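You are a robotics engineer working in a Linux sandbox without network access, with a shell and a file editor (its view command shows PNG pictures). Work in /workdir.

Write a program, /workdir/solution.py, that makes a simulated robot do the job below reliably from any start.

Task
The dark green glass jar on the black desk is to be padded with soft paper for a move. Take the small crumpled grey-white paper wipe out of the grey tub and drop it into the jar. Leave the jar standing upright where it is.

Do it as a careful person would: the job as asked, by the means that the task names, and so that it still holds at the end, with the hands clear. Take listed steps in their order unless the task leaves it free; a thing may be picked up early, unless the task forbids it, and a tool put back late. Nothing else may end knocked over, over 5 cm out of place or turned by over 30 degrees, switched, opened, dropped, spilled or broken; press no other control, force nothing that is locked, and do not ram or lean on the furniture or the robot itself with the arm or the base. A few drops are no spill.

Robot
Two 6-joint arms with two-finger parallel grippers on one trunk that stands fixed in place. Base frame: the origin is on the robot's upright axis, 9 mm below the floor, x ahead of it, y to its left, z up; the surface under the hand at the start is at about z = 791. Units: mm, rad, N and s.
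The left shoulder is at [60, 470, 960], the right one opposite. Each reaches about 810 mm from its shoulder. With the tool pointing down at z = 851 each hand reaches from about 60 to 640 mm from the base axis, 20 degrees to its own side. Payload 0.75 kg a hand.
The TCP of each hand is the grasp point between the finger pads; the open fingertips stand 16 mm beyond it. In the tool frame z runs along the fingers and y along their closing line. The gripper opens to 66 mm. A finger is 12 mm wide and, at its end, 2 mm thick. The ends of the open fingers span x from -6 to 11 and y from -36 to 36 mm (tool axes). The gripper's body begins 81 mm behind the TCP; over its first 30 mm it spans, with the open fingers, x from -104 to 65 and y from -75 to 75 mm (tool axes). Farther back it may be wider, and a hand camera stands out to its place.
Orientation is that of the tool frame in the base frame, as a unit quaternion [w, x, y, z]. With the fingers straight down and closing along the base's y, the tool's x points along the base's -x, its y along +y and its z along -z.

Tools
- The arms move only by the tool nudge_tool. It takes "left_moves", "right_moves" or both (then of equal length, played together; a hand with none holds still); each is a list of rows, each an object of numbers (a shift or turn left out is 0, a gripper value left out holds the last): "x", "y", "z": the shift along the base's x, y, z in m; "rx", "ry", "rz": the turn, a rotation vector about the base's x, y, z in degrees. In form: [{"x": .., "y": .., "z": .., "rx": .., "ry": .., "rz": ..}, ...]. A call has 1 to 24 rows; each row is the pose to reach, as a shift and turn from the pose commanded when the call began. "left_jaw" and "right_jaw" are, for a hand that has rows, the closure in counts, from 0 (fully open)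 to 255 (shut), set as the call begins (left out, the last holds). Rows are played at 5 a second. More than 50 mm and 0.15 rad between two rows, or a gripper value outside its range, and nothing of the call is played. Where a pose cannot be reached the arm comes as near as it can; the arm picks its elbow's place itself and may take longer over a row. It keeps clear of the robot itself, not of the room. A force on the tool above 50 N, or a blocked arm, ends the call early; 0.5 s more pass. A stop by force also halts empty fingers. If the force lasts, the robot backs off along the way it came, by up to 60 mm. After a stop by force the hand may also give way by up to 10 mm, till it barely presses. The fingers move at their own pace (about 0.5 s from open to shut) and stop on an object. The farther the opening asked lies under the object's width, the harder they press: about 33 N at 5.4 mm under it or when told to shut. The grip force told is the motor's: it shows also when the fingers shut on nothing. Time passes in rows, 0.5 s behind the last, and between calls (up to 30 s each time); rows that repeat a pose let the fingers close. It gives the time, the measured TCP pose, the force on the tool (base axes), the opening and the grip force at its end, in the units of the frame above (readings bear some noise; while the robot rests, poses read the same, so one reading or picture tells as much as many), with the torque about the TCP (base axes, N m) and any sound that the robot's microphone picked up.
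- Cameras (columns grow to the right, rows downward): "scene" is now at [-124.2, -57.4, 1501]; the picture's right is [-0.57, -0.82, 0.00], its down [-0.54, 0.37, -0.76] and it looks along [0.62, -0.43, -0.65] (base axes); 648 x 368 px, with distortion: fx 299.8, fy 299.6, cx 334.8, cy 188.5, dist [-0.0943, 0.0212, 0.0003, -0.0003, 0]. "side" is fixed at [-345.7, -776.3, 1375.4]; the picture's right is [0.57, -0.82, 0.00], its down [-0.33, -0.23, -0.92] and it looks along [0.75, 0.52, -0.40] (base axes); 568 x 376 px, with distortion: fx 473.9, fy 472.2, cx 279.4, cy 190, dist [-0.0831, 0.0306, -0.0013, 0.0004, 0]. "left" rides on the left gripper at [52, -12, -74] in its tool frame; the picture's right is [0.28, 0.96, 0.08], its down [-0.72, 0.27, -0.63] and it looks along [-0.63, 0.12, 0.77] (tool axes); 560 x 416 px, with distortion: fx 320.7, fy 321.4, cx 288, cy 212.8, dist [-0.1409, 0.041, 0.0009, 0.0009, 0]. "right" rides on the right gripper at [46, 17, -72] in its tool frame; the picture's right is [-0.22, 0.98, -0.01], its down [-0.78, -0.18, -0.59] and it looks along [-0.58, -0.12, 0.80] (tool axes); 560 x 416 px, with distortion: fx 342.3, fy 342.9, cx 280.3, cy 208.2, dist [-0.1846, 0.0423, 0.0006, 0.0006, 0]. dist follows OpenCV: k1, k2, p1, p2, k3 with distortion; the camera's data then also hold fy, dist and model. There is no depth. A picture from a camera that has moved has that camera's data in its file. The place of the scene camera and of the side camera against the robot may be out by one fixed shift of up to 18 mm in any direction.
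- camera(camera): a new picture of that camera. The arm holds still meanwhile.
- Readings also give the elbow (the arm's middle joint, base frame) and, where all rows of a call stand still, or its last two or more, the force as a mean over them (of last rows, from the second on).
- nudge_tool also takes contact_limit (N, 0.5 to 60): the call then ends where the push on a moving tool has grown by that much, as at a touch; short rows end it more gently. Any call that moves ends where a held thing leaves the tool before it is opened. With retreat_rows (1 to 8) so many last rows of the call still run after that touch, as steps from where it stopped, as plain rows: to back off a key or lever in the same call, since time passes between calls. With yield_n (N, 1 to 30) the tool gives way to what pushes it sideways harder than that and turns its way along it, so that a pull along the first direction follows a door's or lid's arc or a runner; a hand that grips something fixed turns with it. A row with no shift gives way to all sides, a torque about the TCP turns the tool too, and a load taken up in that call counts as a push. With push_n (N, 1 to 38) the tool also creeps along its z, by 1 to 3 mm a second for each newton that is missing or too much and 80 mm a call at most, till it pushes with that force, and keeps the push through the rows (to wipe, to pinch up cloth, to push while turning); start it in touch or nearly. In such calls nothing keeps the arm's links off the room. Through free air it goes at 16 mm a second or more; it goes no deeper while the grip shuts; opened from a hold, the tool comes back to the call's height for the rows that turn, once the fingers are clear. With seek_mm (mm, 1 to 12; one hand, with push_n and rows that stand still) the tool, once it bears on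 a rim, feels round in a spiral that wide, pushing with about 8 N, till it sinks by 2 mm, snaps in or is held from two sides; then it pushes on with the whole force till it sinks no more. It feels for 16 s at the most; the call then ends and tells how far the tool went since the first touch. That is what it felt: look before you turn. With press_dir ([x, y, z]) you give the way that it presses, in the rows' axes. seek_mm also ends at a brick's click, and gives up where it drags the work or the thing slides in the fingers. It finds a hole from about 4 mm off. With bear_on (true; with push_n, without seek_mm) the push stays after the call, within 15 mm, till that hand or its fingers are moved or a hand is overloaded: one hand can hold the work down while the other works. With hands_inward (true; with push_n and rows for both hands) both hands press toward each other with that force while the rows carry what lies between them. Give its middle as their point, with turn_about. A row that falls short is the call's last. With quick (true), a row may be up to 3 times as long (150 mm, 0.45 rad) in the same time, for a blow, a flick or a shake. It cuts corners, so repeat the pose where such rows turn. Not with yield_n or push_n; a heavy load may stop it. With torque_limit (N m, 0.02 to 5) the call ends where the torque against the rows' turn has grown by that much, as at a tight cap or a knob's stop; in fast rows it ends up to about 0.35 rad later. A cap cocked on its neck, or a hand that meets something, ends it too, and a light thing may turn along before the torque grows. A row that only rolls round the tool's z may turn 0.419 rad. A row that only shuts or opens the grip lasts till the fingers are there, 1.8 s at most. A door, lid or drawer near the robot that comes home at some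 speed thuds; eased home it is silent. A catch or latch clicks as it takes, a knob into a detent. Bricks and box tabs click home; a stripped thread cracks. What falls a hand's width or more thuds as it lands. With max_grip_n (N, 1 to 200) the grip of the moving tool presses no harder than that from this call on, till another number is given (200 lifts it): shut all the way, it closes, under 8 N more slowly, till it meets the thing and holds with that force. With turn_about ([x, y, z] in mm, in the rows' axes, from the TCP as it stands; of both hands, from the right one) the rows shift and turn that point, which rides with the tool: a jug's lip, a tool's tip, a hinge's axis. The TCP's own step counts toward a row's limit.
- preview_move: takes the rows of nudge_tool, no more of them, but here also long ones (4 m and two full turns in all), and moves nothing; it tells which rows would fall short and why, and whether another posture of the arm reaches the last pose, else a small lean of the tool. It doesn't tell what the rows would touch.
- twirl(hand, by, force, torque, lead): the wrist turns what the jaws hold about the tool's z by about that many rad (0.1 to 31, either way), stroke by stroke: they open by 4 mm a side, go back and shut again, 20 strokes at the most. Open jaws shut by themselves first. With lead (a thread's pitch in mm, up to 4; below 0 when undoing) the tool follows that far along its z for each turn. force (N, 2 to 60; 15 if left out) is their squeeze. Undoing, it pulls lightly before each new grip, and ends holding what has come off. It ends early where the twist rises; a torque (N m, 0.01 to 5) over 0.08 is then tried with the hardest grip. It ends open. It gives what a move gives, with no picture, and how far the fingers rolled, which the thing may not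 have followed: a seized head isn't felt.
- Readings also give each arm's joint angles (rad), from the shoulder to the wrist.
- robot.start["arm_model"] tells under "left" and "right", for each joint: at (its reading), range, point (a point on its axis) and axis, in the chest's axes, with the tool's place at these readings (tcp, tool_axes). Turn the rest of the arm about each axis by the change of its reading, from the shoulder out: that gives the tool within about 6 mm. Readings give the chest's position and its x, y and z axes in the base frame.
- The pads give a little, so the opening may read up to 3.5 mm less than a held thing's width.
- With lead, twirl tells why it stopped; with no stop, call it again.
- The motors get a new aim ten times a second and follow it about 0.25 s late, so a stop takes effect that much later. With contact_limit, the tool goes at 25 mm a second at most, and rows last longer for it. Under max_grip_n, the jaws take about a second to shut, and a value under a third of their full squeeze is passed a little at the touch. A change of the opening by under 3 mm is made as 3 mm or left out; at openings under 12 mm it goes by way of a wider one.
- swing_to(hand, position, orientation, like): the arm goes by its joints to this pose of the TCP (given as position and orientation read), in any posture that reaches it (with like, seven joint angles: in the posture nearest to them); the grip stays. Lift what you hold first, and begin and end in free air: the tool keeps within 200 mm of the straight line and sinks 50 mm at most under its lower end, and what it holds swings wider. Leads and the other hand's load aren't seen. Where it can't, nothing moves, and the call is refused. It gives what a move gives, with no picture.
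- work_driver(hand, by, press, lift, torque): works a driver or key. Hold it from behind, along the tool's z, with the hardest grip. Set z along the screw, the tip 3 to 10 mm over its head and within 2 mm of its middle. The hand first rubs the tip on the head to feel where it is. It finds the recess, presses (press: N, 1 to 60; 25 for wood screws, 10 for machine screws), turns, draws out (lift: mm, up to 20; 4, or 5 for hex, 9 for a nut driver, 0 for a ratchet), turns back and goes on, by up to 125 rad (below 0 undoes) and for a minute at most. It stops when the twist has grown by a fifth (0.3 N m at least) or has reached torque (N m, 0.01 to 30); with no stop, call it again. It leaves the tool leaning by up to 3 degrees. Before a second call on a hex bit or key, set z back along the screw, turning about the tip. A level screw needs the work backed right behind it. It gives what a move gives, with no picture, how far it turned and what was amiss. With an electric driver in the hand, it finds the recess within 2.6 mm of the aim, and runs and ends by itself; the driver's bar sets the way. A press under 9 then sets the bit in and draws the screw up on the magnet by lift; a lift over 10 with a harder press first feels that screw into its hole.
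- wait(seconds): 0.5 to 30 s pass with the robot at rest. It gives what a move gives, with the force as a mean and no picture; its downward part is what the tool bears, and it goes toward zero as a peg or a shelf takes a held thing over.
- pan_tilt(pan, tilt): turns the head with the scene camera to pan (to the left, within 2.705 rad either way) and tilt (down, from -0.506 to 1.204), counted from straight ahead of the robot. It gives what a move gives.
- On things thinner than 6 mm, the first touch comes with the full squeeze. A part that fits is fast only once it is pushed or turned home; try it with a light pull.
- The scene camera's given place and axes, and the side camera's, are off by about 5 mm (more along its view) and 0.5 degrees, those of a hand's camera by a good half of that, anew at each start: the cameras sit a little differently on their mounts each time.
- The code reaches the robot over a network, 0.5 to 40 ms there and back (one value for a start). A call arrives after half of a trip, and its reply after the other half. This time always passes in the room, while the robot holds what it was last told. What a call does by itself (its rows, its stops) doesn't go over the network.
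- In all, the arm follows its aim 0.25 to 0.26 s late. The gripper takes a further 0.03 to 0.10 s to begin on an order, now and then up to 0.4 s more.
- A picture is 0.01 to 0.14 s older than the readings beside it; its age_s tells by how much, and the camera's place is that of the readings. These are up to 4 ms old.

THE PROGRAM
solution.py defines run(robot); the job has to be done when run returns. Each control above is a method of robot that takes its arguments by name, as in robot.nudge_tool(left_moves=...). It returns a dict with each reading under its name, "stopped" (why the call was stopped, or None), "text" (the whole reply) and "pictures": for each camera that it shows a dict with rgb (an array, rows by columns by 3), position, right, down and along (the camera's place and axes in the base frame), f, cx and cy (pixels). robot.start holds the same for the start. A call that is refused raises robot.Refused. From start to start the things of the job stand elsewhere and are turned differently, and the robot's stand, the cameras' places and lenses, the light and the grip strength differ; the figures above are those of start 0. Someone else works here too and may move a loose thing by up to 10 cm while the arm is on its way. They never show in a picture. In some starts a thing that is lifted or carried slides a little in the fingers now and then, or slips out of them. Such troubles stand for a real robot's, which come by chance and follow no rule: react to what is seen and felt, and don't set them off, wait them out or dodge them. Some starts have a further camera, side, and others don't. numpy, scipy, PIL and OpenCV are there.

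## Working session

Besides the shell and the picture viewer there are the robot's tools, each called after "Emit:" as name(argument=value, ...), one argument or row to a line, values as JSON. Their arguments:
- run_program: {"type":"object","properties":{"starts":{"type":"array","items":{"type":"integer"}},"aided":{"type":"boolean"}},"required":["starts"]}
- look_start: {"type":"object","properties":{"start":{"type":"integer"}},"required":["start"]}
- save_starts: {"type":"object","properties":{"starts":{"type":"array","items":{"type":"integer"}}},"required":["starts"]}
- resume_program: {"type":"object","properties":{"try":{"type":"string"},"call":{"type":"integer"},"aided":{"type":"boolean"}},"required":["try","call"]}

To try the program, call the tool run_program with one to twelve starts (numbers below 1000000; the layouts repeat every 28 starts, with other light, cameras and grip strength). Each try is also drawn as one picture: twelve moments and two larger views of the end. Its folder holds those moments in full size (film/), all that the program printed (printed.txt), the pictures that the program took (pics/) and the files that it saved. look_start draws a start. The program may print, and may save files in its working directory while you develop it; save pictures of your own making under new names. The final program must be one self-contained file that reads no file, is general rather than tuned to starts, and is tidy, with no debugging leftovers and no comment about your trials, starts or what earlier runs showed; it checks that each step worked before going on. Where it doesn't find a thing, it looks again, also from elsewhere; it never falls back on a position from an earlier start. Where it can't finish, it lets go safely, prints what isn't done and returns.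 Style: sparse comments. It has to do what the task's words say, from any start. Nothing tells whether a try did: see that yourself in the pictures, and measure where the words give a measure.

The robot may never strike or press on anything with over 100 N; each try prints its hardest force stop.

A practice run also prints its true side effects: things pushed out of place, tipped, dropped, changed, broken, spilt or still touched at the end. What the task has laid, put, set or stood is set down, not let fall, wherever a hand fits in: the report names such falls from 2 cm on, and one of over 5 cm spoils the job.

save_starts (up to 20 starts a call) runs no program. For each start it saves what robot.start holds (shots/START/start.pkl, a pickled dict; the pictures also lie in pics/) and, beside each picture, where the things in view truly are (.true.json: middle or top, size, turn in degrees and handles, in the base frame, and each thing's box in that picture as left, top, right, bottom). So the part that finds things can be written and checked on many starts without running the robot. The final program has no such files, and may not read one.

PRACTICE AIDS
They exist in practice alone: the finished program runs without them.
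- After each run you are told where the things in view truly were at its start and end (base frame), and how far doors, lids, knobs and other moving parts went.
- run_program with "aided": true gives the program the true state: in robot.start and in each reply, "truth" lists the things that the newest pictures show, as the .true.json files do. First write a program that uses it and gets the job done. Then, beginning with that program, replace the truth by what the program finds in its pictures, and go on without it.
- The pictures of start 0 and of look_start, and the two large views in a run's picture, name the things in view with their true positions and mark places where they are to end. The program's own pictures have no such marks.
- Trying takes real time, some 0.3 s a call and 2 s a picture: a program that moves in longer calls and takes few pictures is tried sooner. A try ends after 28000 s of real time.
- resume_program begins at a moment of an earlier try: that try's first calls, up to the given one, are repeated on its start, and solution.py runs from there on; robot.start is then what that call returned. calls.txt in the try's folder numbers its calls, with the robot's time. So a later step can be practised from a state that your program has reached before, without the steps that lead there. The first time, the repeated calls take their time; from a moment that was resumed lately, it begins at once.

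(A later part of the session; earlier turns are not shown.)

Emit:
run_program(
  starts=[308,309,310,311,312,313,314,315,316,317],
)

```text
start 308: the program ran to its end; ended at 56 s after 54 calls; force stops 0; side effects: none; picture: runs/028_start308/film.png
truly, at the start (base frame, mm): crumpled wipe middle [377.0, -635.0, 806.0]; pen jar middle [700.0, -565.0, 854.0], turned 37.0 degrees
truly, at the end (base frame, mm): crumpled wipe middle [702.0, -574.0, 811.0]; pen jar middle [700.0, -565.0, 854.0], turned 37.0 degrees; coiled data cable middle [558.0, -564.0, 793.0]; set list middle [603.0, -359.0, 791.0], its own corners [[548.0, -183.0, 791.0], [418.0, -362.0, 793.0], [658.0, -535.0, 791.0], [787.0, -356.0, 791.0]], 100% lying open; drinking glass middle [840.0, -493.0, 859.0], turned -121.0 degrees; synthesizer power switch middle [861.0, -313.0, 993.0], turned to -0.0 degrees (shut 0.0, open 50.0); synthesizer high b key middle [732.0, -207.0, 900.0], turned to -0.0 degrees (shut 0.0, open 4.0); synthesizer high a sharp key middle [775.0, -227.0, 910.0], turned to -0.0 degrees (shut 0.0, open 4.0); synthesizer volume knob middle [847.0, -261.0, 952.0], turned to 0.0 degrees (shut 0.0, open 270.0); synthesizer high a key middle [748.0, -188.0, 900.0], turned to -0.0 degrees (shut 0.0, open 4.0); synthesizer high g sharp key middle [791.0, -207.0, 910.0], turned to -0.0 degrees (shut 0.0, open 4.0); synthesizer tempo knob middle [895.0, -291.0, 996.0], turned to 0.0 degrees (shut 0.0, open 270.0); synthesizer high g key middle [764.0, -169.0, 900.0], turned to -0.0 degrees (shut 0.0, open 4.0); synthesizer high f sharp key middle [807.0, -188.0, 910.0], turned to -0.0 degrees (shut 0.0, open 4.0); grey parts tub middle [344.0, -645.0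, 837.0], turned -130.0 degrees; orange patch cable source plug middle [916.0, -313.0, 1176.0], turned -130.0 degrees
truly, parts that move: synthesizer power switch turns from 0 (shut) to 50 (open) degrees: -0 at the start, -0 to -0 on the way, -0 at the end; synthesizer high a sharp key turns from 0 (shut) to 4 (open) degrees: -0 at the start, -0 to -0 on the way, -0 at the end; synthesizer high b key turns from 0 (shut) to 4 (open) degrees: -0 at the start, -0 to -0 on the way, -0 at the end; synthesizer volume knob turns from 0 (shut) to 270 (open) degrees: 0 at the start, 0 to 0 on the way, 0 at the end; synthesizer tempo knob turns from 0 (shut) to 270 (open) degrees: 0 at the start, 0 to 0 on the way, 0 at the end; synthesizer high g sharp key turns from 0 (shut) to 4 (open) degrees: -0 at the start, -0 to -0 on the way, -0 at the end; synthesizer high a key turns from 0 (shut) to 4 (open) degrees: -0 at the start, -0 to -0 on the way, -0 at the end; synthesizer high f sharp key turns from 0 (shut) to 4 (open) degrees: -0 at the start, -0 to -0 on the way, -0 at the end
The wipe is in the jar.

start 309: the program ran to its end; ended at 73 s after 61 calls; force stops 0; side effects: none; picture: runs/028_start309/film.png
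truly, at the start (base frame, mm): crumpled wipe middle [373.0, -122.0, 773.0]; pen jar middle [547.0, 149.0, 821.0], turned -102.0 degrees; grey parts tub middle [357.0, -152.0, 802.0], turned -84.0 degrees; set list middle [335.0, 225.0, 759.0], its own corners [[174.0, 308.0, 758.0], [211.0, 94.0, 760.0], [497.0, 143.0, 759.0], [460.0, 357.0, 759.0]], 100% lying open; synthesizer high b key middle [318.0, 421.0, 866.0], turned to -0.0 degrees (shut 0.0, open 4.0); coiled data cable middle [487.0, 55.0, 760.0]; memory stick middle [509.0, -33.0, 763.0], turned 18.0 degrees; synthesizer high a sharp key middle [361.0, 437.0, 875.0], turned to -0.0 degrees (shut 0.0, open 4.0); synthesizer high a key middle [316.0, 445.0, 866.0], turned to -0.0 degrees (shut 0.0, open 4.0); synthesizer power switch middle [481.0, 438.0, 957.0], turned to -0.0 degrees (shut 0.0, open 50.0); synthesizer high g sharp key middle [359.0, 462.0, 875.0], turned to -0.0 degrees (shut 0.0, open 4.0); computer mouse middle [331.0, -426.0, 777.0], turned -35.0 degrees; synthesizer high g key middle [313.0, 470.0, 866.0], turned to -0.0 degrees (shut 0.0, open 4.0); synthesizer volume knob middle [435.0, 463.0, 916.0], turned to 0.0 degrees (shut 0.0, open 270.0); synthesizer high f sharp key middle [356.0, 486.0, 875.0], turned to -0.0 degrees (shut 0.0, open 4.0)
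truly, at the end (base frame, mm): crumpled wipe middle [551.0, 162.0, 784.0]; pen jar middle [547.0, 149.0, 821.0], turned -102.0 degrees; coiled data cable middle [487.0, 55.0, 760.0]; set list middle [335.0, 225.0, 759.0], its own corners [[174.0, 308.0, 758.0], [211.0, 94.0, 760.0], [497.0, 143.0, 759.0], [460.0, 357.0, 759.0]], 100% lying open; memory stick middle [509.0, -33.0, 763.0], turned 18.0 degrees; synthesizer high b key middle [318.0, 421.0, 866.0], turned to -0.0 degrees (shut 0.0, open 4.0); synthesizer high a sharp key middle [361.0, 437.0, 875.0], turned to -0.0 degrees (shut 0.0, open 4.0); drinking glass middle [645.0, 301.0, 824.0], turned -125.0 degrees; synthesizer volume knob middle [435.0, 463.0, 916.0], turned to 0.0 degrees (shut 0.0, open 270.0); synthesizer high a key middle [316.0, 445.0, 866.0], turned to -0.0 degrees (shut 0.0, open 4.0); synthesizer high g sharp key middle [359.0, 462.0, 875.0], turned to -0.0 degrees (shut 0.0, open 4.0); computer mouse middle [331.0, -426.0, 777.0], turned -35.0 degrees; modular synth power switch middle [585.0, 424.0, 1133.0], turned to -0.0 degrees (shut 0.0, open 50.0); grey parts tub middle [358.0, -152.0, 802.0], turned -84.0 degrees; synthesizer high g key middle [313.0, 470.0, 866.0], turned to -0.0 degrees (shut 0.0, open 4.0); synthesizer high f sharp key middle [356.0, 486.0, 875.0], turned to -0.0 degrees (shut 0.0, open 4.0)
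truly, parts that move: synthesizer high b key turns from 0 (shut) to 4 (open) degrees: -0 at the start, -0 to -0 on the way, -0 at the end; synthesizer high a sharp key turns from 0 (shut) to 4 (open) degrees: -0 at the start, -0 to -0 on the way, -0 at the end; synthesizer high a key turns from 0 (shut) to 4 (open) degrees: -0 at the start, -0 to -0 on the way, -0 at the end; synthesizer power switch turns from 0 (shut) to 50 (open) degrees: -0 at the start, -0 to -0 on the way, -0 at the end; synthesizer high g sharp key turns from 0 (shut) to 4 (open) degrees: -0 at the start, -0 to -0 on the way, -0 at the end; synthesizer high g key turns from 0 (shut) to 4 (open) degrees: -0 at the start, -0 to -0 on the way, -0 at the end; synthesizer volume knob turns from 0 (shut) to 270 (open) degrees: 0 at the start, 0 to 0 on the way, 0 at the end; synthesizer high f sharp key turns from 0 (shut) to 4 (open) degrees: -0 at the start, -0 to -0 on the way, -0 at the end
The wipe is in the jar.

start 310: the program ran to its end; ended at 67 s after 60 calls; force stops 0; side effects: none; picture: runs/028_start310/film.png
truly, at the start (base frame, mm): crumpled wipe middle [402.0, -119.0, 775.0]; pen jar middle [600.0, 148.0, 823.0], turned -166.0 degrees; grey parts tub middle [385.0, -149.0, 805.0], turned -85.0 degrees; set list middle [370.0, 231.0, 761.0], its own corners [[210.0, 318.0, 760.0], [243.0, 102.0, 762.0], [531.0, 145.0, 761.0], [498.0, 361.0, 761.0]], 100% lying open; synthesizer high b key middle [357.0, 428.0, 868.0], turned to -0.0 degrees (shut 0.0, open 4.0); coiled data cable middle [536.0, 78.0, 762.0]; synthesizer high a sharp key middle [400.0, 444.0, 878.0], turned to -0.0 degrees (shut 0.0, open 4.0); synthesizer high a key middle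 [355.0, 452.0, 868.0], turned to -0.0 degrees (shut 0.0, open 4.0); synthesizer high g sharp key middle [398.0, 468.0, 878.0], turned to -0.0 degrees (shut 0.0, open 4.0); synthesizer high g key middle [353.0, 477.0, 868.0], turned to -0.0 degrees (shut 0.0, open 4.0); synthesizer power switch middle [520.0, 442.0, 959.0], turned to -0.0 degrees (shut 0.0, open 50.0); synthesizer volume knob middle [475.0, 468.0, 919.0], turned to 0.0 degrees (shut 0.0, open 270.0); computer mouse middle [367.0, -404.0, 779.0], turned -129.0 degrees; synthesizer high f sharp key middle [396.0, 493.0, 878.0], turned to -0.0 degrees (shut 0.0, open 4.0)
truly, at the end (base frame, mm): crumpled wipe middle [600.0, 155.0, 786.0]; pen jar middle [600.0, 148.0, 823.0], turned -166.0 degrees; coiled data cable middle [536.0, 78.0, 762.0]; set list middle [370.0, 231.0, 761.0], its own corners [[210.0, 318.0, 760.0], [243.0, 102.0, 762.0], [531.0, 145.0, 761.0], [498.0, 361.0, 761.0]], 100% lying open; drinking glass middle [613.0, 278.0, 824.0], turned -92.0 degrees; synthesizer power switch middle [520.0, 442.0, 959.0], turned to -0.0 degrees (shut 0.0, open 50.0); synthesizer high a sharp key middle [400.0, 444.0, 878.0], turned to -0.0 degrees (shut 0.0, open 4.0); synthesizer high b key middle [357.0, 428.0, 868.0], turned to -0.0 degrees (shut 0.0, open 4.0); synthesizer volume knob middle [475.0, 468.0, 919.0], turned to 0.0 degrees (shut 0.0, open 270.0); synthesizer tempo knob middle [529.0, 481.0, 963.0], turned to 0.0 degrees (shut 0.0, open 270.0); modular synth power switch middle [625.0, 426.0, 1137.0], turned to -0.0 degrees (shut 0.0, open 50.0); synthesizer high g sharp key middle [398.0, 468.0, 878.0], turned to -0.0 degrees (shut 0.0, open 4.0); synthesizer high a key middle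 [355.0, 452.0, 868.0], turned to -0.0 degrees (shut 0.0, open 4.0); grey parts tub middle [385.0, -149.0, 805.0], turned -85.0 degrees; computer mouse middle [367.0, -404.0, 779.0], turned -129.0 degrees; synthesizer high g key middle [353.0, 477.0, 868.0], turned to -0.0 degrees (shut 0.0, open 4.0)
truly, parts that move: synthesizer high b key turns from 0 (shut) to 4 (open) degrees: -0 at the start, -0 to -0 on the way, -0 at the end; synthesizer high a sharp key turns from 0 (shut) to 4 (open) degrees: -0 at the start, -0 to -0 on the way, -0 at the end; synthesizer high a key turns from 0 (shut) to 4 (open) degrees: -0 at the start, -0 to -0 on the way, -0 at the end; synthesizer high g sharp key turns from 0 (shut) to 4 (open) degrees: -0 at the start, -0 to -0 on the way, -0 at the end; synthesizer high g key turns from 0 (shut) to 4 (open) degrees: -0 at the start, -0 to -0 on the way, -0 at the end; synthesizer power switch turns from 0 (shut) to 50 (open) degrees: -0 at the start, -0 to -0 on the way, -0 at the end; synthesizer volume knob turns from 0 (shut) to 270 (open) degrees: 0 at the start, 0 to 0 on the way, 0 at the end; synthesizer high f sharp key turns from 0 (shut) to 4 (open) degrees: -0 at the start, -0 to -0 on the way, -0 at the end
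The wipe is in the jar.

start 311: the program ran to its end; ended at 61 s after 50 calls; force stops 0; side effects: none; picture: runs/028_start311/film.png
truly, at the start (base frame, mm): crumpled wipe middle [699.0, 329.0, 809.0]; pen jar middle [626.0, 671.0, 856.0], turned 133.0 degrees; set list middle [429.0, 567.0, 792.0], its own corners [[250.0, 515.0, 792.0], [429.0, 380.0, 794.0], [609.0, 618.0, 792.0], [430.0, 753.0, 792.0]], 100% lying open; synthesizer high b key middle [279.0, 701.0, 902.0], turned to -0.0 degrees (shut 0.0, open 4.0); synthesizer high a key middle [260.0, 717.0, 902.0], turned to -0.0 degrees (shut 0.0, open 4.0); synthesizer high a sharp key middle [299.0, 744.0, 913.0], turned to -0.0 degrees (shut 0.0, open 4.0); synthesizer high g key middle [240.0, 734.0, 902.0], turned to -0.0 degrees (shut 0.0, open 4.0); synthesizer high g sharp key middle [280.0, 760.0, 913.0], turned to -0.0 degrees (shut 0.0, open 4.0)
truly, at the end (base frame, mm): crumpled wipe middle [624.0, 668.0, 813.0]; pen jar middle [626.0, 671.0, 856.0], turned 133.0 degrees; set list middle [429.0, 567.0, 792.0], its own corners [[250.0, 515.0, 792.0], [429.0, 380.0, 794.0], [609.0, 618.0, 792.0], [430.0, 753.0, 792.0]], 100% lying open; coiled data cable middle [667.0, 551.0, 795.0]; synthesizer high b key middle [279.0, 701.0, 902.0], turned to -0.0 degrees (shut 0.0, open 4.0); synthesizer high a sharp key middle [299.0, 744.0, 913.0], turned to -0.0 degrees (shut 0.0, open 4.0); synthesizer volume knob middle [336.0, 815.0, 954.0], turned to 0.0 degrees (shut 0.0, open 270.0); synthesizer high a key middle [260.0, 717.0, 902.0], turned to -0.0 degrees (shut 0.0, open 4.0); synthesizer tempo knob middle [367.0, 864.0, 1000.0], turned to 0.0 degrees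 (shut 0.0, open 270.0); synthesizer high g sharp key middle [280.0, 760.0, 913.0], turned to -0.0 degrees (shut 0.0, open 4.0); drinking glass middle [604.0, 853.0, 866.0], turned -67.0 degrees; synthesizer high g key middle [240.0, 734.0, 902.0], turned to -0.0 degrees (shut 0.0, open 4.0); synthesizer high f sharp key middle [261.0, 777.0, 913.0], turned to -0.0 degrees (shut 0.0, open 4.0); orange patch cable source plug middle [389.0, 885.0, 1181.0], turned -41.0 degrees; synthesizer high f key middle [221.0, 751.0, 902.0], turned to -0.0 degrees (shut 0.0, open 4.0); grey parts tub middle [710.0, 294.0, 841.0], turned -40.0 degrees
truly, parts that move: synthesizer high b key turns from 0 (shut) to 4 (open) degrees: -0 at the start, -0 to -0 on the way, -0 at the end; synthesizer high a key turns from 0 (shut) to 4 (open) degrees: -0 at the start, -0 to -0 on the way, -0 at the end; synthesizer high a sharp key turns from 0 (shut) to 4 (open) degrees: -0 at the start, -0 to -0 on the way, -0 at the end; synthesizer high g key turns from 0 (shut) to 4 (open) degrees: -0 at the start, -0 to -0 on the way, -0 at the end; synthesizer high g sharp key turns from 0 (shut) to 4 (open) degrees: -0 at the start, -0 to -0 on the way, -0 at the end; synthesizer high f key turns from 0 (shut) to 4 (open) degrees: -0 at the start, -0 to -0 on the way, -0 at the end; synthesizer high f sharp key turns from 0 (shut) to 4 (open) degrees: -0 at the start, -0 to -0 on the way, -0 at the end; synthesizer high e key turns from 0 (shut) to 4 (open) degrees: -0 at the start, -0 to -0 on the way, -0 at the end
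The wipe is in the jar.

start 312: the program ran to its end; ended at 61 s after 55 calls; force stops 0; side effects: none; picture: runs/028_start312/film.png
truly, at the start (base frame, mm): crumpled wipe middle [705.0, 221.0, 807.0]; pen jar middle [632.0, 596.0, 856.0], turned -46.0 degrees; synthesizer high b key middle [324.0, 637.0, 903.0], turned to -0.0 degrees (shut 0.0, open 4.0); synthesizer high a key middle [307.0, 655.0, 903.0], turned to -0.0 degrees (shut 0.0, open 4.0); synthesizer high a sharp key middle [350.0, 677.0, 913.0], turned to -0.0 degrees (shut 0.0, open 4.0); set list middle [459.0, 486.0, 792.0], its own corners [[274.0, 455.0, 792.0], [437.0, 300.0, 794.0], [644.0, 517.0, 792.0], [481.0, 672.0, 792.0]], 100% lying open; synthesizer high g key middle [290.0, 674.0, 903.0], turned to -0.0 degrees (shut 0.0, open 4.0); synthesizer high g sharp key middle [333.0, 696.0, 913.0], turned to -0.0 degrees (shut 0.0, open 4.0); synthesizer high f key middle [273.0, 693.0, 903.0], turned to -0.0 degrees (shut 0.0, open 4.0); synthesizer volume knob middle [395.0, 744.0, 955.0], turned to 0.0 degrees (shut 0.0, open 270.0); synthesizer high f sharp key middle [315.0, 715.0, 913.0], turned to -0.0 degrees (shut 0.0, open 4.0); synthesizer high e key middle [256.0, 712.0, 903.0], turned to -0.0 degrees (shut 0.0, open 4.0); synthesizer tempo knob middle [431.0, 789.0, 1000.0], turned to 0.0 degrees (shut 0.0, open 270.0); synthesizer high d key middle [239.0, 731.0, 903.0], turned to -0.0 degrees (shut 0.0, open 4.0); synthesizer high d sharp key middle [281.0, 752.0, 913.0], turned to -0.0 degrees (shut 0.0, open 4.0); synthesizer release knob middle [350.0, 793.0, 955.0], turned to 0.0 degrees (shut 0.0, open 270.0)
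truly, at the end (base frame, mm): crumpled wipe middle [619.0, 596.0, 818.0]; pen jar middle [632.0, 596.0, 856.0], turned -46.0 degrees; set list middle [459.0, 486.0, 792.0], its own corners [[274.0, 455.0, 792.0], [437.0, 300.0, 794.0], [644.0, 517.0, 792.0], [481.0, 672.0, 792.0]], 100% lying open; synthesizer high b key middle [324.0, 637.0, 903.0], turned to -0.0 degrees (shut 0.0, open 4.0); synthesizer high a sharp key middle [350.0, 677.0, 913.0], turned to -0.0 degrees (shut 0.0, open 4.0); coiled data cable middle [647.0, 401.0, 794.0]; synthesizer volume knob middle [395.0, 744.0, 955.0], turned to 0.0 degrees (shut 0.0, open 270.0); synthesizer high a key middle [307.0, 655.0, 903.0], turned to -0.0 degrees (shut 0.0, open 4.0); synthesizer high g sharp key middle [333.0, 696.0, 913.0], turned to -0.0 degrees (shut 0.0, open 4.0); synthesizer tempo knob middle [431.0, 789.0, 1000.0], turned to 0.0 degrees (shut 0.0, open 270.0); synthesizer high g key middle [290.0, 674.0, 903.0], turned to -0.0 degrees (shut 0.0, open 4.0); synthesizer high f sharp key middle [315.0, 715.0, 913.0], turned to -0.0 degrees (shut 0.0, open 4.0); drinking glass middle [659.0, 765.0, 864.0], turned -29.0 degrees; synthesizer high f key middle [273.0, 693.0, 903.0], turned to -0.0 degrees (shut 0.0, open 4.0); orange patch cable source plug middle [456.0, 807.0, 1182.0], turned -48.0 degrees; synthesizer release knob middle [350.0, 793.0, 955.0], turned to 0.0 degrees (shut 0.0, open 270.0)
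truly, parts that move: synthesizer high b key turns from 0 (shut) to 4 (open) degrees: -0 at the start, -0 to -0 on the way, -0 at the end; synthesizer high a key turns from 0 (shut) to 4 (open) degrees: -0 at the start, -0 to -0 on the way, -0 at the end; synthesizer high a sharp key turns from 0 (shut) to 4 (open) degrees: -0 at the start, -0 to -0 on the way, -0 at the end; synthesizer high g key turns from 0 (shut) to 4 (open) degrees: -0 at the start, -0 to -0 on the way, -0 at the end; synthesizer high g sharp key turns from 0 (shut) to 4 (open) degrees: -0 at the start, -0 to -0 on the way, -0 at the end; synthesizer high f key turns from 0 (shut) to 4 (open) degrees: -0 at the start, -0 to -0 on the way, -0 at the end; synthesizer volume knob turns from 0 (shut) to 270 (open) degrees: 0 at the start, 0 to 0 on the way, 0 at the end; synthesizer high f sharp key turns from 0 (shut) to 4 (open) degrees: -0 at the start, -0 to -0 on the way, -0 at the end
The wipe is in the jar.

start 313: the program ran to its end; ended at 73 s after 67 calls; force stops 0; side effects: none; picture: runs/028_start313/film.png
truly, at the start (base frame, mm): crumpled wipe middle [387.0, -128.0, 709.0]; pen jar middle [579.0, 109.0, 750.0], turned -95.0 degrees; synthesizer high b key middle [365.0, 360.0, 792.0], turned to -0.0 degrees (shut 0.0, open 4.0); set list middle [372.0, 181.0, 694.0], its own corners [[228.0, 263.0, 693.0], [253.0, 66.0, 696.0], [516.0, 98.0, 694.0], [492.0, 296.0, 694.0]], 100% lying open; synthesizer high a sharp key middle [405.0, 373.0, 801.0], turned to -0.0 degrees (shut 0.0, open 4.0); synthesizer high a key middle [363.0, 382.0, 792.0], turned to -0.0 degrees (shut 0.0, open 4.0); grey parts tub middle [369.0, -157.0, 739.0], turned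 -87.0 degrees; synthesizer high g sharp key middle [404.0, 396.0, 801.0], turned to -0.0 degrees (shut 0.0, open 4.0); synthesizer volume knob middle [473.0, 394.0, 838.0], turned to 0.0 degrees (shut 0.0, open 270.0); synthesizer high g key middle [362.0, 405.0, 792.0], turned to -0.0 degrees (shut 0.0, open 4.0); synthesizer high f sharp key middle [402.0, 418.0, 801.0], turned to -0.0 degrees (shut 0.0, open 4.0); orange patch cable source plug middle [550.0, 403.0, 1039.0], turned -87.0 degrees; synthesizer tempo knob middle [523.0, 404.0, 878.0], turned to 0.0 degrees (shut 0.0, open 270.0); synthesizer high f key middle [361.0, 427.0, 792.0], turned to -0.0 degrees (shut 0.0, open 4.0); modular synth power switch middle [609.0, 352.0, 1036.0], turned to -0.0 degrees (shut 0.0, open 50.0); synthesizer high e key middle [360.0, 450.0, 792.0], turned to -0.0 degrees (shut 0.0, open 4.0)
truly, at the end (base frame, mm): crumpled wipe middle [588.0, 114.0, 717.0]; pen jar middle [579.0, 109.0, 750.0], turned -95.0 degrees; coiled data cable middle [505.0, 21.0, 696.0]; set list middle [372.0, 181.0, 694.0], its own corners [[228.0, 263.0, 693.0], [253.0, 66.0, 696.0], [516.0, 98.0, 694.0], [492.0, 296.0, 694.0]], 100% lying open; drinking glass middle [616.0, 211.0, 759.0], turned -73.0 degrees; synthesizer high a sharp key middle [405.0, 373.0, 801.0], turned to -0.0 degrees (shut 0.0, open 4.0); synthesizer high b key middle [365.0, 360.0, 792.0], turned to -0.0 degrees (shut 0.0, open 4.0); synthesizer volume knob middle [473.0, 394.0, 838.0], turned to 0.0 degrees (shut 0.0, open 270.0); synthesizer tempo knob middle [523.0, 404.0, 878.0], turned to 0.0 degrees (shut 0.0, open 270.0); synthesizer high a key middle [363.0, 382.0, 792.0], turned to -0.0 degrees (shut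 0.0, open 4.0); synthesizer high g sharp key middle [404.0, 396.0, 801.0], turned to -0.0 degrees (shut 0.0, open 4.0); modular synth power switch middle [609.0, 352.0, 1036.0], turned to -0.0 degrees (shut 0.0, open 50.0); grey parts tub middle [370.0, -158.0, 739.0], turned -87.0 degrees; synthesizer high g key middle [362.0, 405.0, 792.0], turned to -0.0 degrees (shut 0.0, open 4.0); synthesizer high f sharp key middle [402.0, 418.0, 801.0], turned to -0.0 degrees (shut 0.0, open 4.0); orange patch cable source plug middle [550.0, 403.0, 1039.0], turned -87.0 degrees
truly, parts that move: synthesizer high b key turns from 0 (shut) to 4 (open) degrees: -0 at the start, -0 to -0 on the way, -0 at the end; synthesizer high a sharp key turns from 0 (shut) to 4 (open) degrees: -0 at the start, -0 to -0 on the way, -0 at the end; synthesizer high a key turns from 0 (shut) to 4 (open) degrees: -0 at the start, -0 to -0 on the way, -0 at the end; synthesizer high g sharp key turns from 0 (shut) to 4 (open) degrees: -0 at the start, -0 to -0 on the way, -0 at the end; synthesizer volume knob turns from 0 (shut) to 270 (open) degrees: 0 at the start, 0 to 0 on the way, 0 at the end; synthesizer high g key turns from 0 (shut) to 4 (open) degrees: -0 at the start, -0 to -0 on the way, -0 at the end; synthesizer high f sharp key turns from 0 (shut) to 4 (open) degrees: -0 at the start, -0 to -0 on the way, -0 at the end; synthesizer tempo knob turns from 0 (shut) to 270 (open) degrees: 0 at the start, 0 to 0 on the way, 0 at the end
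The wipe is in the jar.

start 314: the program ran to its end; ended at 61 s after 58 calls; force stops 0; side effects: none; picture: runs/028_start314/film.png
truly, at the start (base frame, mm): crumpled wipe middle [384.0, -50.0, 699.0]; pen jar middle [577.0, 232.0, 741.0], turned 114.0 degrees; grey parts tub middle [368.0, -78.0, 726.0], turned -86.0 degrees; orange patch cable source plug middle [532.0, 486.0, 1027.0], turned -86.0 degrees; modular synth power switch middle [591.0, 436.0, 1024.0], turned to -0.0 degrees (shut 0.0, open 50.0); synthesizer high b key middle [349.0, 441.0, 782.0], turned to -0.0 degrees (shut 0.0, open 4.0); synthesizer high a sharp key middle [389.0, 455.0, 791.0], turned to -0.0 degrees (shut 0.0, open 4.0); computer mouse middle [408.0, -279.0, 703.0], turned -90.0 degrees; set list middle [359.0, 264.0, 686.0], its own corners [[216.0, 344.0, 685.0], [243.0, 149.0, 687.0], [502.0, 185.0, 685.0], [476.0, 379.0, 685.0]], 100% lying open; synthesizer high a key middle [348.0, 463.0, 782.0], turned to -0.0 degrees (shut 0.0, open 4.0); synthesizer volume knob middle [456.0, 476.0, 828.0], turned to 0.0 degrees (shut 0.0, open 270.0); synthesizer tempo knob middle [505.0, 487.0, 867.0], turned to 0.0 degrees (shut 0.0, open 270.0); synthesizer high g sharp key middle [387.0, 477.0, 791.0], turned to -0.0 degrees (shut 0.0, open 4.0); green patch cable middle [570.0, 529.0, 1068.0]; synthesizer high g key middle [346.0, 485.0, 782.0], turned to -0.0 degrees (shut 0.0, open 4.0); green patch cable free plug middle [613.0, 493.0, 1027.0], turned -86.0 degrees
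truly, at the end (base frame, mm): crumpled wipe middle [583.0, 226.0, 706.0]; pen jar middle [577.0, 232.0, 741.0], turned 114.0 degrees; set list middle [359.0, 264.0, 686.0], its own corners [[216.0, 344.0, 685.0], [243.0, 149.0, 687.0], [502.0, 185.0, 685.0], [476.0, 379.0, 685.0]], 100% lying open; coiled data cable middle [491.0, 106.0, 687.0]; synthesizer volume knob middle [456.0, 476.0, 828.0], turned to 0.0 degrees (shut 0.0, open 270.0); synthesizer high a sharp key middle [389.0, 455.0, 791.0], turned to -0.0 degrees (shut 0.0, open 4.0); synthesizer high b key middle [349.0, 441.0, 782.0], turned to -0.0 degrees (shut 0.0, open 4.0); synthesizer tempo knob middle [505.0, 487.0, 867.0], turned to 0.0 degrees (shut 0.0, open 270.0); modular synth power switch middle [591.0, 436.0, 1024.0], turned to -0.0 degrees (shut 0.0, open 50.0); travel flask middle [408.0, -762.0, 1022.0], turned -86.0 degrees; drinking glass middle [659.0, 318.0, 750.0], turned -115.0 degrees; synthesizer high g sharp key middle [387.0, 477.0, 791.0], turned to -0.0 degrees (shut 0.0, open 4.0); synthesizer high a key middle [348.0, 463.0, 782.0], turned to -0.0 degrees (shut 0.0, open 4.0); orange patch cable source plug middle [532.0, 486.0, 1027.0], turned -86.0 degrees; synthesizer high f sharp key middle [386.0, 499.0, 791.0], turned to -0.0 degrees (shut 0.0, open 4.0); synthesizer high g key middle [346.0, 485.0, 782.0], turned to -0.0 degrees (shut 0.0, open 4.0)
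truly, parts that move: modular synth power switch turns from 0 (shut) to 50 (open) degrees: -0 at the start, -0 to -0 on the way, -0 at the end; synthesizer high b key turns from 0 (shut) to 4 (open) degrees: -0 at the start, -0 to -0 on the way, -0 at the end; synthesizer high a sharp key turns from 0 (shut) to 4 (open) degrees: -0 at the start, -0 to -0 on the way, -0 at the end; synthesizer high a key turns from 0 (shut) to 4 (open) degrees: -0 at the start, -0 to -0 on the way, -0 at the end; synthesizer volume knob turns from 0 (shut) to 270 (open) degrees: 0 at the start, 0 to 0 on the way, 0 at the end; synthesizer tempo knob turns from 0 (shut) to 270 (open) degrees: 0 at the start, 0 to 0 on the way, 0 at the end; synthesizer high g sharp key turns from 0 (shut) to 4 (open) degrees: -0 at the start, -0 to -0 on the way, -0 at the end; synthesizer high g key turns from 0 (shut) to 4 (open) degrees: -0 at the start, -0 to -0 on the way, -0 at the end
The wipe is in the jar.

start 315: the program ran to its end; ended at 66 s after 56 calls; force stops 0; side effects: none; picture: runs/028_start315/film.png
truly, at the start (base frame, mm): crumpled wipe middle [378.0, -33.0, 701.0]; pen jar middle [571.0, 211.0, 742.0], turned 165.0 degrees; grey parts tub middle [361.0, -61.0, 729.0], turned -87.0 degrees; orange patch cable source plug middle [545.0, 499.0, 1028.0], turned -88.0 degrees; computer mouse middle [396.0, -259.0, 704.0], turned -76.0 degrees; synthesizer high b key middle [361.0, 460.0, 782.0], turned to -0.0 degrees (shut 0.0, open 4.0); set list middle [365.0, 282.0, 686.0], its own corners [[224.0, 366.0, 685.0], [245.0, 171.0, 687.0], [506.0, 198.0, 685.0], [486.0, 394.0, 685.0]], 100% lying open; synthesizer high a sharp key middle [401.0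, 472.0, 791.0], turned to -0.0 degrees (shut 0.0, open 4.0)
truly, at the end (base frame, mm): crumpled wipe middle [581.0, 213.0, 703.0]; pen jar middle [571.0, 211.0, 742.0], turned 165.0 degrees; coiled data cable middle [492.0, 120.0, 687.0]; set list middle [365.0, 282.0, 686.0], its own corners [[224.0, 366.0, 685.0], [245.0, 171.0, 687.0], [506.0, 198.0, 685.0], [486.0, 394.0, 685.0]], 100% lying open; drinking glass middle [570.0, 338.0, 743.0], turned -87.0 degrees; travel flask middle [383.0, -748.0, 1023.0], turned -88.0 degrees; synthesizer high b key middle [361.0, 460.0, 782.0], turned to -0.0 degrees (shut 0.0, open 4.0); synthesizer high a sharp key middle [401.0, 472.0, 791.0], turned to -0.0 degrees (shut 0.0, open 4.0); synthesizer volume knob middle [469.0, 492.0, 828.0], turned to 0.0 degrees (shut 0.0, open 270.0); synthesizer tempo knob middle [518.0, 501.0, 868.0], turned to 0.0 degrees (shut 0.0, open 270.0); synthesizer high a key middle [360.0, 482.0, 782.0], turned to -0.0 degrees (shut 0.0, open 4.0); synthesizer high g sharp key middle [400.0, 495.0, 791.0], turned to -0.0 degrees (shut 0.0, open 4.0); synthesizer high g key middle [359.0, 504.0, 782.0], turned to -0.0 degrees (shut 0.0, open 4.0); synthesizer high f sharp key middle [399.0, 517.0, 791.0], turned to -0.0 degrees (shut 0.0, open 4.0); orange patch cable source plug middle [545.0, 499.0, 1028.0], turned -88.0 degrees; grey parts tub middle [360.0, -61.0, 729.0], turned -87.0 degrees
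truly, parts that move: synthesizer high b key turns from 0 (shut) to 4 (open) degrees: -0 at the start, -0 to -0 on the way, -0 at the end; synthesizer high a sharp key turns from 0 (shut) to 4 (open) degrees: -0 at the start, -0 to -0 on the way, -0 at the end; synthesizer high a key turns from 0 (shut) to 4 (open) degrees: -0 at the start, -0 to -0 on the way, -0 at the end; synthesizer high g key turns from 0 (shut) to 4 (open) degrees: -0 at the start, -0 to -0 on the way, -0 at the end; synthesizer high f key turns from 0 (shut) to 4 (open) degrees: -0 at the start, -0 to -0 on the way, -0 at the end; synthesizer high g sharp key turns from 0 (shut) to 4 (open) degrees: -0 at the start, -0 to -0 on the way, -0 at the end; synthesizer high e key turns from 0 (shut) to 4 (open) degrees: -0 at the start, -0 to -0 on the way, -0 at the end; synthesizer high f sharp key turns from 0 (shut) to 4 (open) degrees: -0 at the start, -0 to -0 on the way, -0 at the end
The wipe is in the jar.

start 316: the program ran to its end; ended at 63 s after 57 calls; force stops 0; side effects: none; picture: runs/028_start316/film.png
truly, at the start (base frame, mm): crumpled wipe middle [714.0, 350.0, 802.0]; pen jar middle [694.0, 650.0, 851.0], turned -43.0 degrees; synthesizer high b key middle [283.0, 705.0, 897.0], turned to -0.0 degrees (shut 0.0, open 4.0); set list middle [436.0, 576.0, 788.0], its own corners [[259.0, 520.0, 787.0], [440.0, 391.0, 789.0], [613.0, 632.0, 787.0], [432.0, 761.0, 787.0]], 100% lying open; synthesizer high a key middle [263.0, 721.0, 897.0], turned to -0.0 degrees (shut 0.0, open 4.0); synthesizer high a sharp key middle [302.0, 748.0, 907.0], turned to -0.0 degrees (shut 0.0, open 4.0); synthesizer high g key middle [244.0, 737.0, 897.0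], turned to -0.0 degrees (shut 0.0, open 4.0); synthesizer high g sharp key middle [283.0, 765.0, 907.0], turned to -0.0 degrees (shut 0.0, open 4.0); synthesizer high f key middle [224.0, 754.0, 897.0], turned to -0.0 degrees (shut 0.0, open 4.0)
truly, at the end (base frame, mm): crumpled wipe middle [684.0, 641.0, 811.0]; pen jar middle [694.0, 650.0, 851.0], turned -43.0 degrees; coiled data cable middle [669.0, 562.0, 789.0]; set list middle [436.0, 576.0, 788.0], its own corners [[259.0, 520.0, 787.0], [440.0, 391.0, 789.0], [613.0, 632.0, 787.0], [432.0, 761.0, 787.0]], 100% lying open; drinking glass middle [543.0, 821.0, 861.0], turned -46.0 degrees; grey parts tub middle [724.0, 317.0, 831.0], turned -40.0 degrees; synthesizer high a sharp key middle [302.0, 748.0, 907.0], turned to -0.0 degrees (shut 0.0, open 4.0); synthesizer volume knob middle [337.0, 820.0, 948.0], turned to 0.0 degrees (shut 0.0, open 270.0); synthesizer tempo knob middle [366.0, 869.0, 993.0], turned to 0.0 degrees (shut 0.0, open 270.0); synthesizer high a key middle [263.0, 721.0, 897.0], turned to -0.0 degrees (shut 0.0, open 4.0); synthesizer high g sharp key middle [283.0, 765.0, 907.0], turned to -0.0 degrees (shut 0.0, open 4.0); synthesizer high g key middle [244.0, 737.0, 897.0], turned to -0.0 degrees (shut 0.0, open 4.0); synthesizer high f sharp key middle [263.0, 781.0, 907.0], turned to -0.0 degrees (shut 0.0, open 4.0); orange patch cable source plug middle [388.0, 891.0, 1174.0], turned -40.0 degrees; modular synth pan knob middle [540.0, 957.0, 1165.0], turned to 135.0 degrees (shut 0.0, open 270.0)
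truly, parts that move: synthesizer high b key turns from 0 (shut) to 4 (open) degrees: -0 at the start, -0 to -0 on the way, -0 at the end; synthesizer high a key turns from 0 (shut) to 4 (open) degrees: -0 at the start, -0 to -0 on the way, -0 at the end; synthesizer high a sharp key turns from 0 (shut) to 4 (open) degrees: -0 at the start, -0 to -0 on the way, -0 at the end; synthesizer high g key turns from 0 (shut) to 4 (open) degrees: -0 at the start, -0 to -0 on the way, -0 at the end; synthesizer high g sharp key turns from 0 (shut) to 4 (open) degrees: -0 at the start, -0 to -0 on the way, -0 at the end; synthesizer high f key turns from 0 (shut) to 4 (open) degrees: -0 at the start, -0 to -0 on the way, -0 at the end; synthesizer high e key turns from 0 (shut) to 4 (open) degrees: -0 at the start, -0 to -0 on the way, -0 at the end; synthesizer high f sharp key turns from 0 (shut) to 4 (open) degrees: -0 at the start, -0 to -0 on the way, -0 at the end
The wipe is in the jar.

start 317: the program ran to its end; ended at 74 s after 60 calls; force stops 0; side effects: none; picture: runs/028_start317/film.png
truly, at the start (base frame, mm): crumpled wipe middle [447.0, -69.0, 733.0]; pen jar middle [625.0, 211.0, 775.0], turned -12.0 degrees; grey parts tub middle [435.0, -94.0, 766.0], turned -83.0 degrees; set list middle [408.0, 262.0, 717.0], its own corners [[255.0, 336.0, 717.0], [294.0, 136.0, 719.0], [561.0, 187.0, 717.0], [522.0, 387.0, 717.0]], 100% lying open; synthesizer high b key middle [388.0, 444.0, 817.0], turned to -0.0 degrees (shut 0.0, open 4.0); synthesizer high a sharp key middle [428.0, 461.0, 827.0], turned to -0.0 degrees (shut 0.0, open 4.0); synthesizer high a key middle [385.0, 467.0, 817.0], turned to -0.0 degrees (shut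 0.0, open 4.0); synthesizer power switch middle [540.0, 463.0, 903.0], turned to -0.0 degrees (shut 0.0, open 50.0); synthesizer high g sharp key middle [425.0, 484.0, 827.0], turned to -0.0 degrees (shut 0.0, open 4.0); synthesizer high g key middle [382.0, 490.0, 817.0], turned to -0.0 degrees (shut 0.0, open 4.0); synthesizer volume knob middle [496.0, 487.0, 865.0], turned to 0.0 degrees (shut 0.0, open 270.0); coiled data cable middle [554.0, 105.0, 719.0]; orange patch cable source plug middle [575.0, 501.0, 1071.0], turned -83.0 degrees; synthesizer high f sharp key middle [422.0, 507.0, 827.0], turned to -0.0 degrees (shut 0.0, open 4.0); modular synth power switch middle [638.0, 453.0, 1068.0], turned to -0.0 degrees (shut 0.0, open 50.0); synthesizer high f key middle [379.0, 513.0, 817.0], turned to -0.0 degrees (shut 0.0, open 4.0)
truly, at the end (base frame, mm): crumpled wipe middle [625.0, 222.0, 740.0]; pen jar middle [625.0, 211.0, 775.0], turned -12.0 degrees; coiled data cable middle [554.0, 105.0, 719.0]; set list middle [408.0, 262.0, 717.0], its own corners [[255.0, 336.0, 717.0], [294.0, 136.0, 719.0], [561.0, 187.0, 717.0], [522.0, 387.0, 717.0]], 100% lying open; synthesizer power switch middle [540.0, 463.0, 903.0], turned to -0.0 degrees (shut 0.0, open 50.0); drinking glass middle [675.0, 319.0, 779.0], turned -67.0 degrees; synthesizer high a sharp key middle [428.0, 461.0, 827.0], turned to -0.0 degrees (shut 0.0, open 4.0); synthesizer high b key middle [388.0, 444.0, 817.0], turned to -0.0 degrees (shut 0.0, open 4.0); synthesizer volume knob middle [496.0, 487.0, 865.0], turned to 0.0 degrees (shut 0.0, open 270.0); synthesizer tempo knob middle [547.0, 501.0, 906.0], turned to 0.0 degrees (shut 0.0, open 270.0); synthesizer high g sharp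 key middle [425.0, 484.0, 827.0], turned to -0.0 degrees (shut 0.0, open 4.0); synthesizer high a key middle [385.0, 467.0, 817.0], turned to -0.0 degrees (shut 0.0, open 4.0); modular synth power switch middle [638.0, 453.0, 1068.0], turned to -0.0 degrees (shut 0.0, open 50.0); synthesizer high g key middle [382.0, 490.0, 817.0], turned to -0.0 degrees (shut 0.0, open 4.0); orange patch cable source plug middle [575.0, 501.0, 1071.0], turned -83.0 degrees; synthesizer high f sharp key middle [422.0, 507.0, 827.0], turned to -0.0 degrees (shut 0.0, open 4.0)
truly, parts that move: synthesizer high b key turns from 0 (shut) to 4 (open) degrees: -0 at the start, -0 to -0 on the way, -0 at the end; synthesizer high a sharp key turns from 0 (shut) to 4 (open) degrees: -0 at the start, -0 to -0 on the way, -0 at the end; synthesizer high a key turns from 0 (shut) to 4 (open) degrees: -0 at the start, -0 to -0 on the way, -0 at the end; synthesizer power switch turns from 0 (shut) to 50 (open) degrees: -0 at the start, -0 to -0 on the way, -0 at the end; synthesizer high g sharp key turns from 0 (shut) to 4 (open) degrees: -0 at the start, -0 to -0 on the way, -0 at the end; synthesizer high g key turns from 0 (shut) to 4 (open) degrees: -0 at the start, -0 to -0 on the way, -0 at the end; synthesizer volume knob turns from 0 (shut) to 270 (open) degrees: 0 at the start, 0 to 0 on the way, 0 at the end; synthesizer high f sharp key turns from 0 (shut) to 4 (open) degrees: -0 at the start, -0 to -0 on the way, -0 at the end
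The wipe is in the jar.
```

View /workdir/runs/028_start313/film.png

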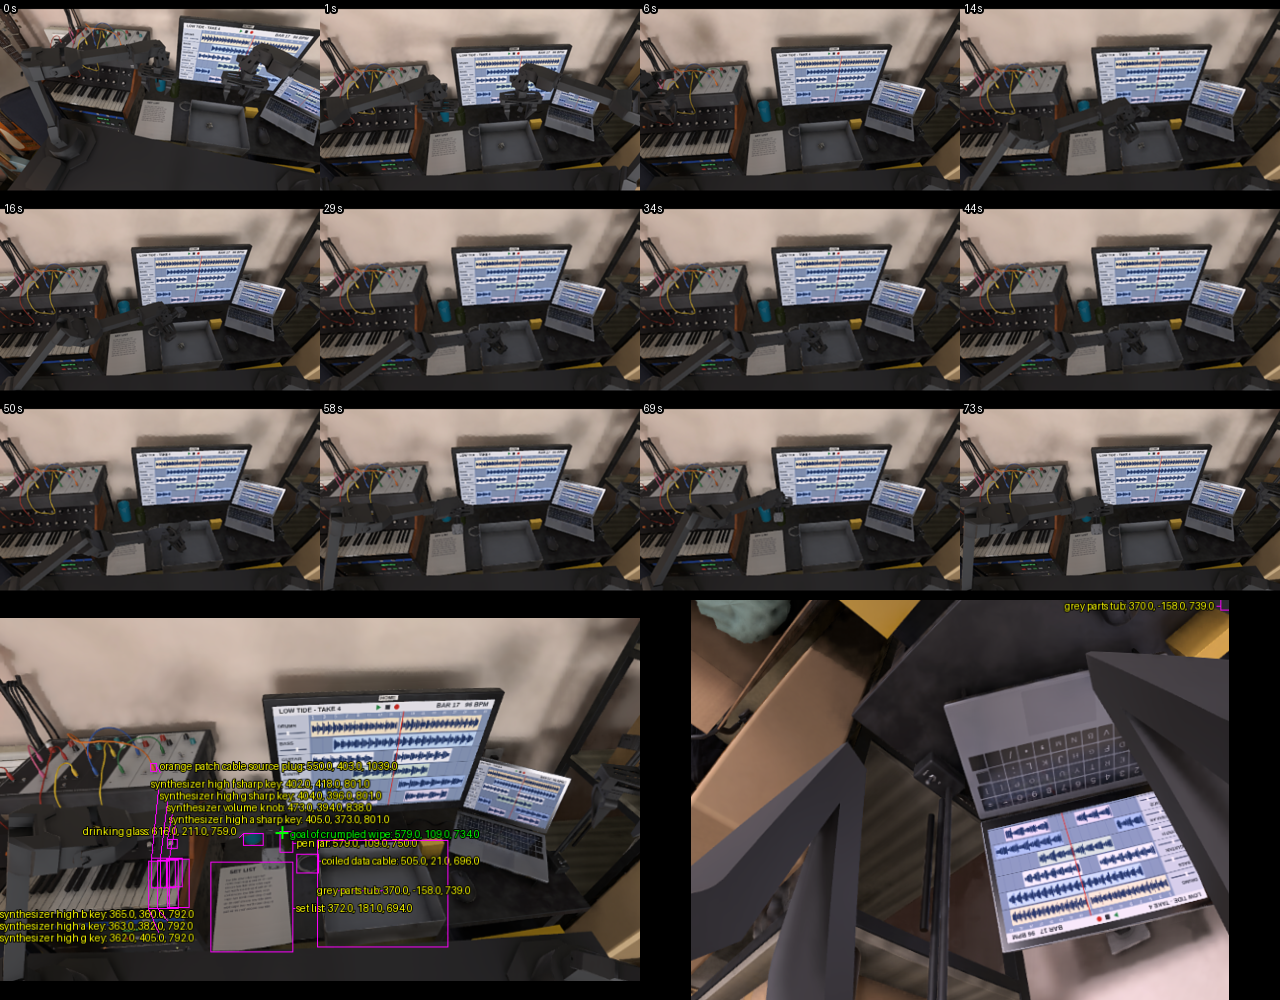

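```bash
cd /workdir && cp solution.py solution_final_028.py && md5sum solution.py && ls runs/028_start313 && cut -c1-160 runs/028_start313/calls.txt | tail -30
```

```text
715eead67857ff32b4d78a81c9edb16e  solution.py
calls.txt
film
film.png
pics
printed.txt
solution.py
38 42.0 s nudge_tool
39 42.8 s nudge_tool
40 43.5 s nudge_tool
41 44.2 s nudge_tool
42 45.0 s nudge_tool
43 45.8 s nudge_tool
44 46.5 s nudge_tool
45 47.2 s nudge_tool
46 49.0 s nudge_tool
47 49.0 s camera
48 50.0 s nudge_tool
49 51.7 s nudge_tool
50 53.1 s nudge_tool
51 53.1 s camera
52 57.7 s nudge_tool
53 57.8 s camera
54 59.5 s nudge_tool
55 59.6 s camera
56 62.2 s nudge_tool
57 62.3 s camera
58 63.5 s nudge_tool
59 63.5 s camera
60 64.8 s nudge_tool
61 64.8 s camera
62 66.4 s nudge_tool
63 68.0 s nudge_tool
64 68.0 s camera
65 69.4 s nudge_tool
66 71.1 s nudge_tool
67 73.1 s nudge_tool
```

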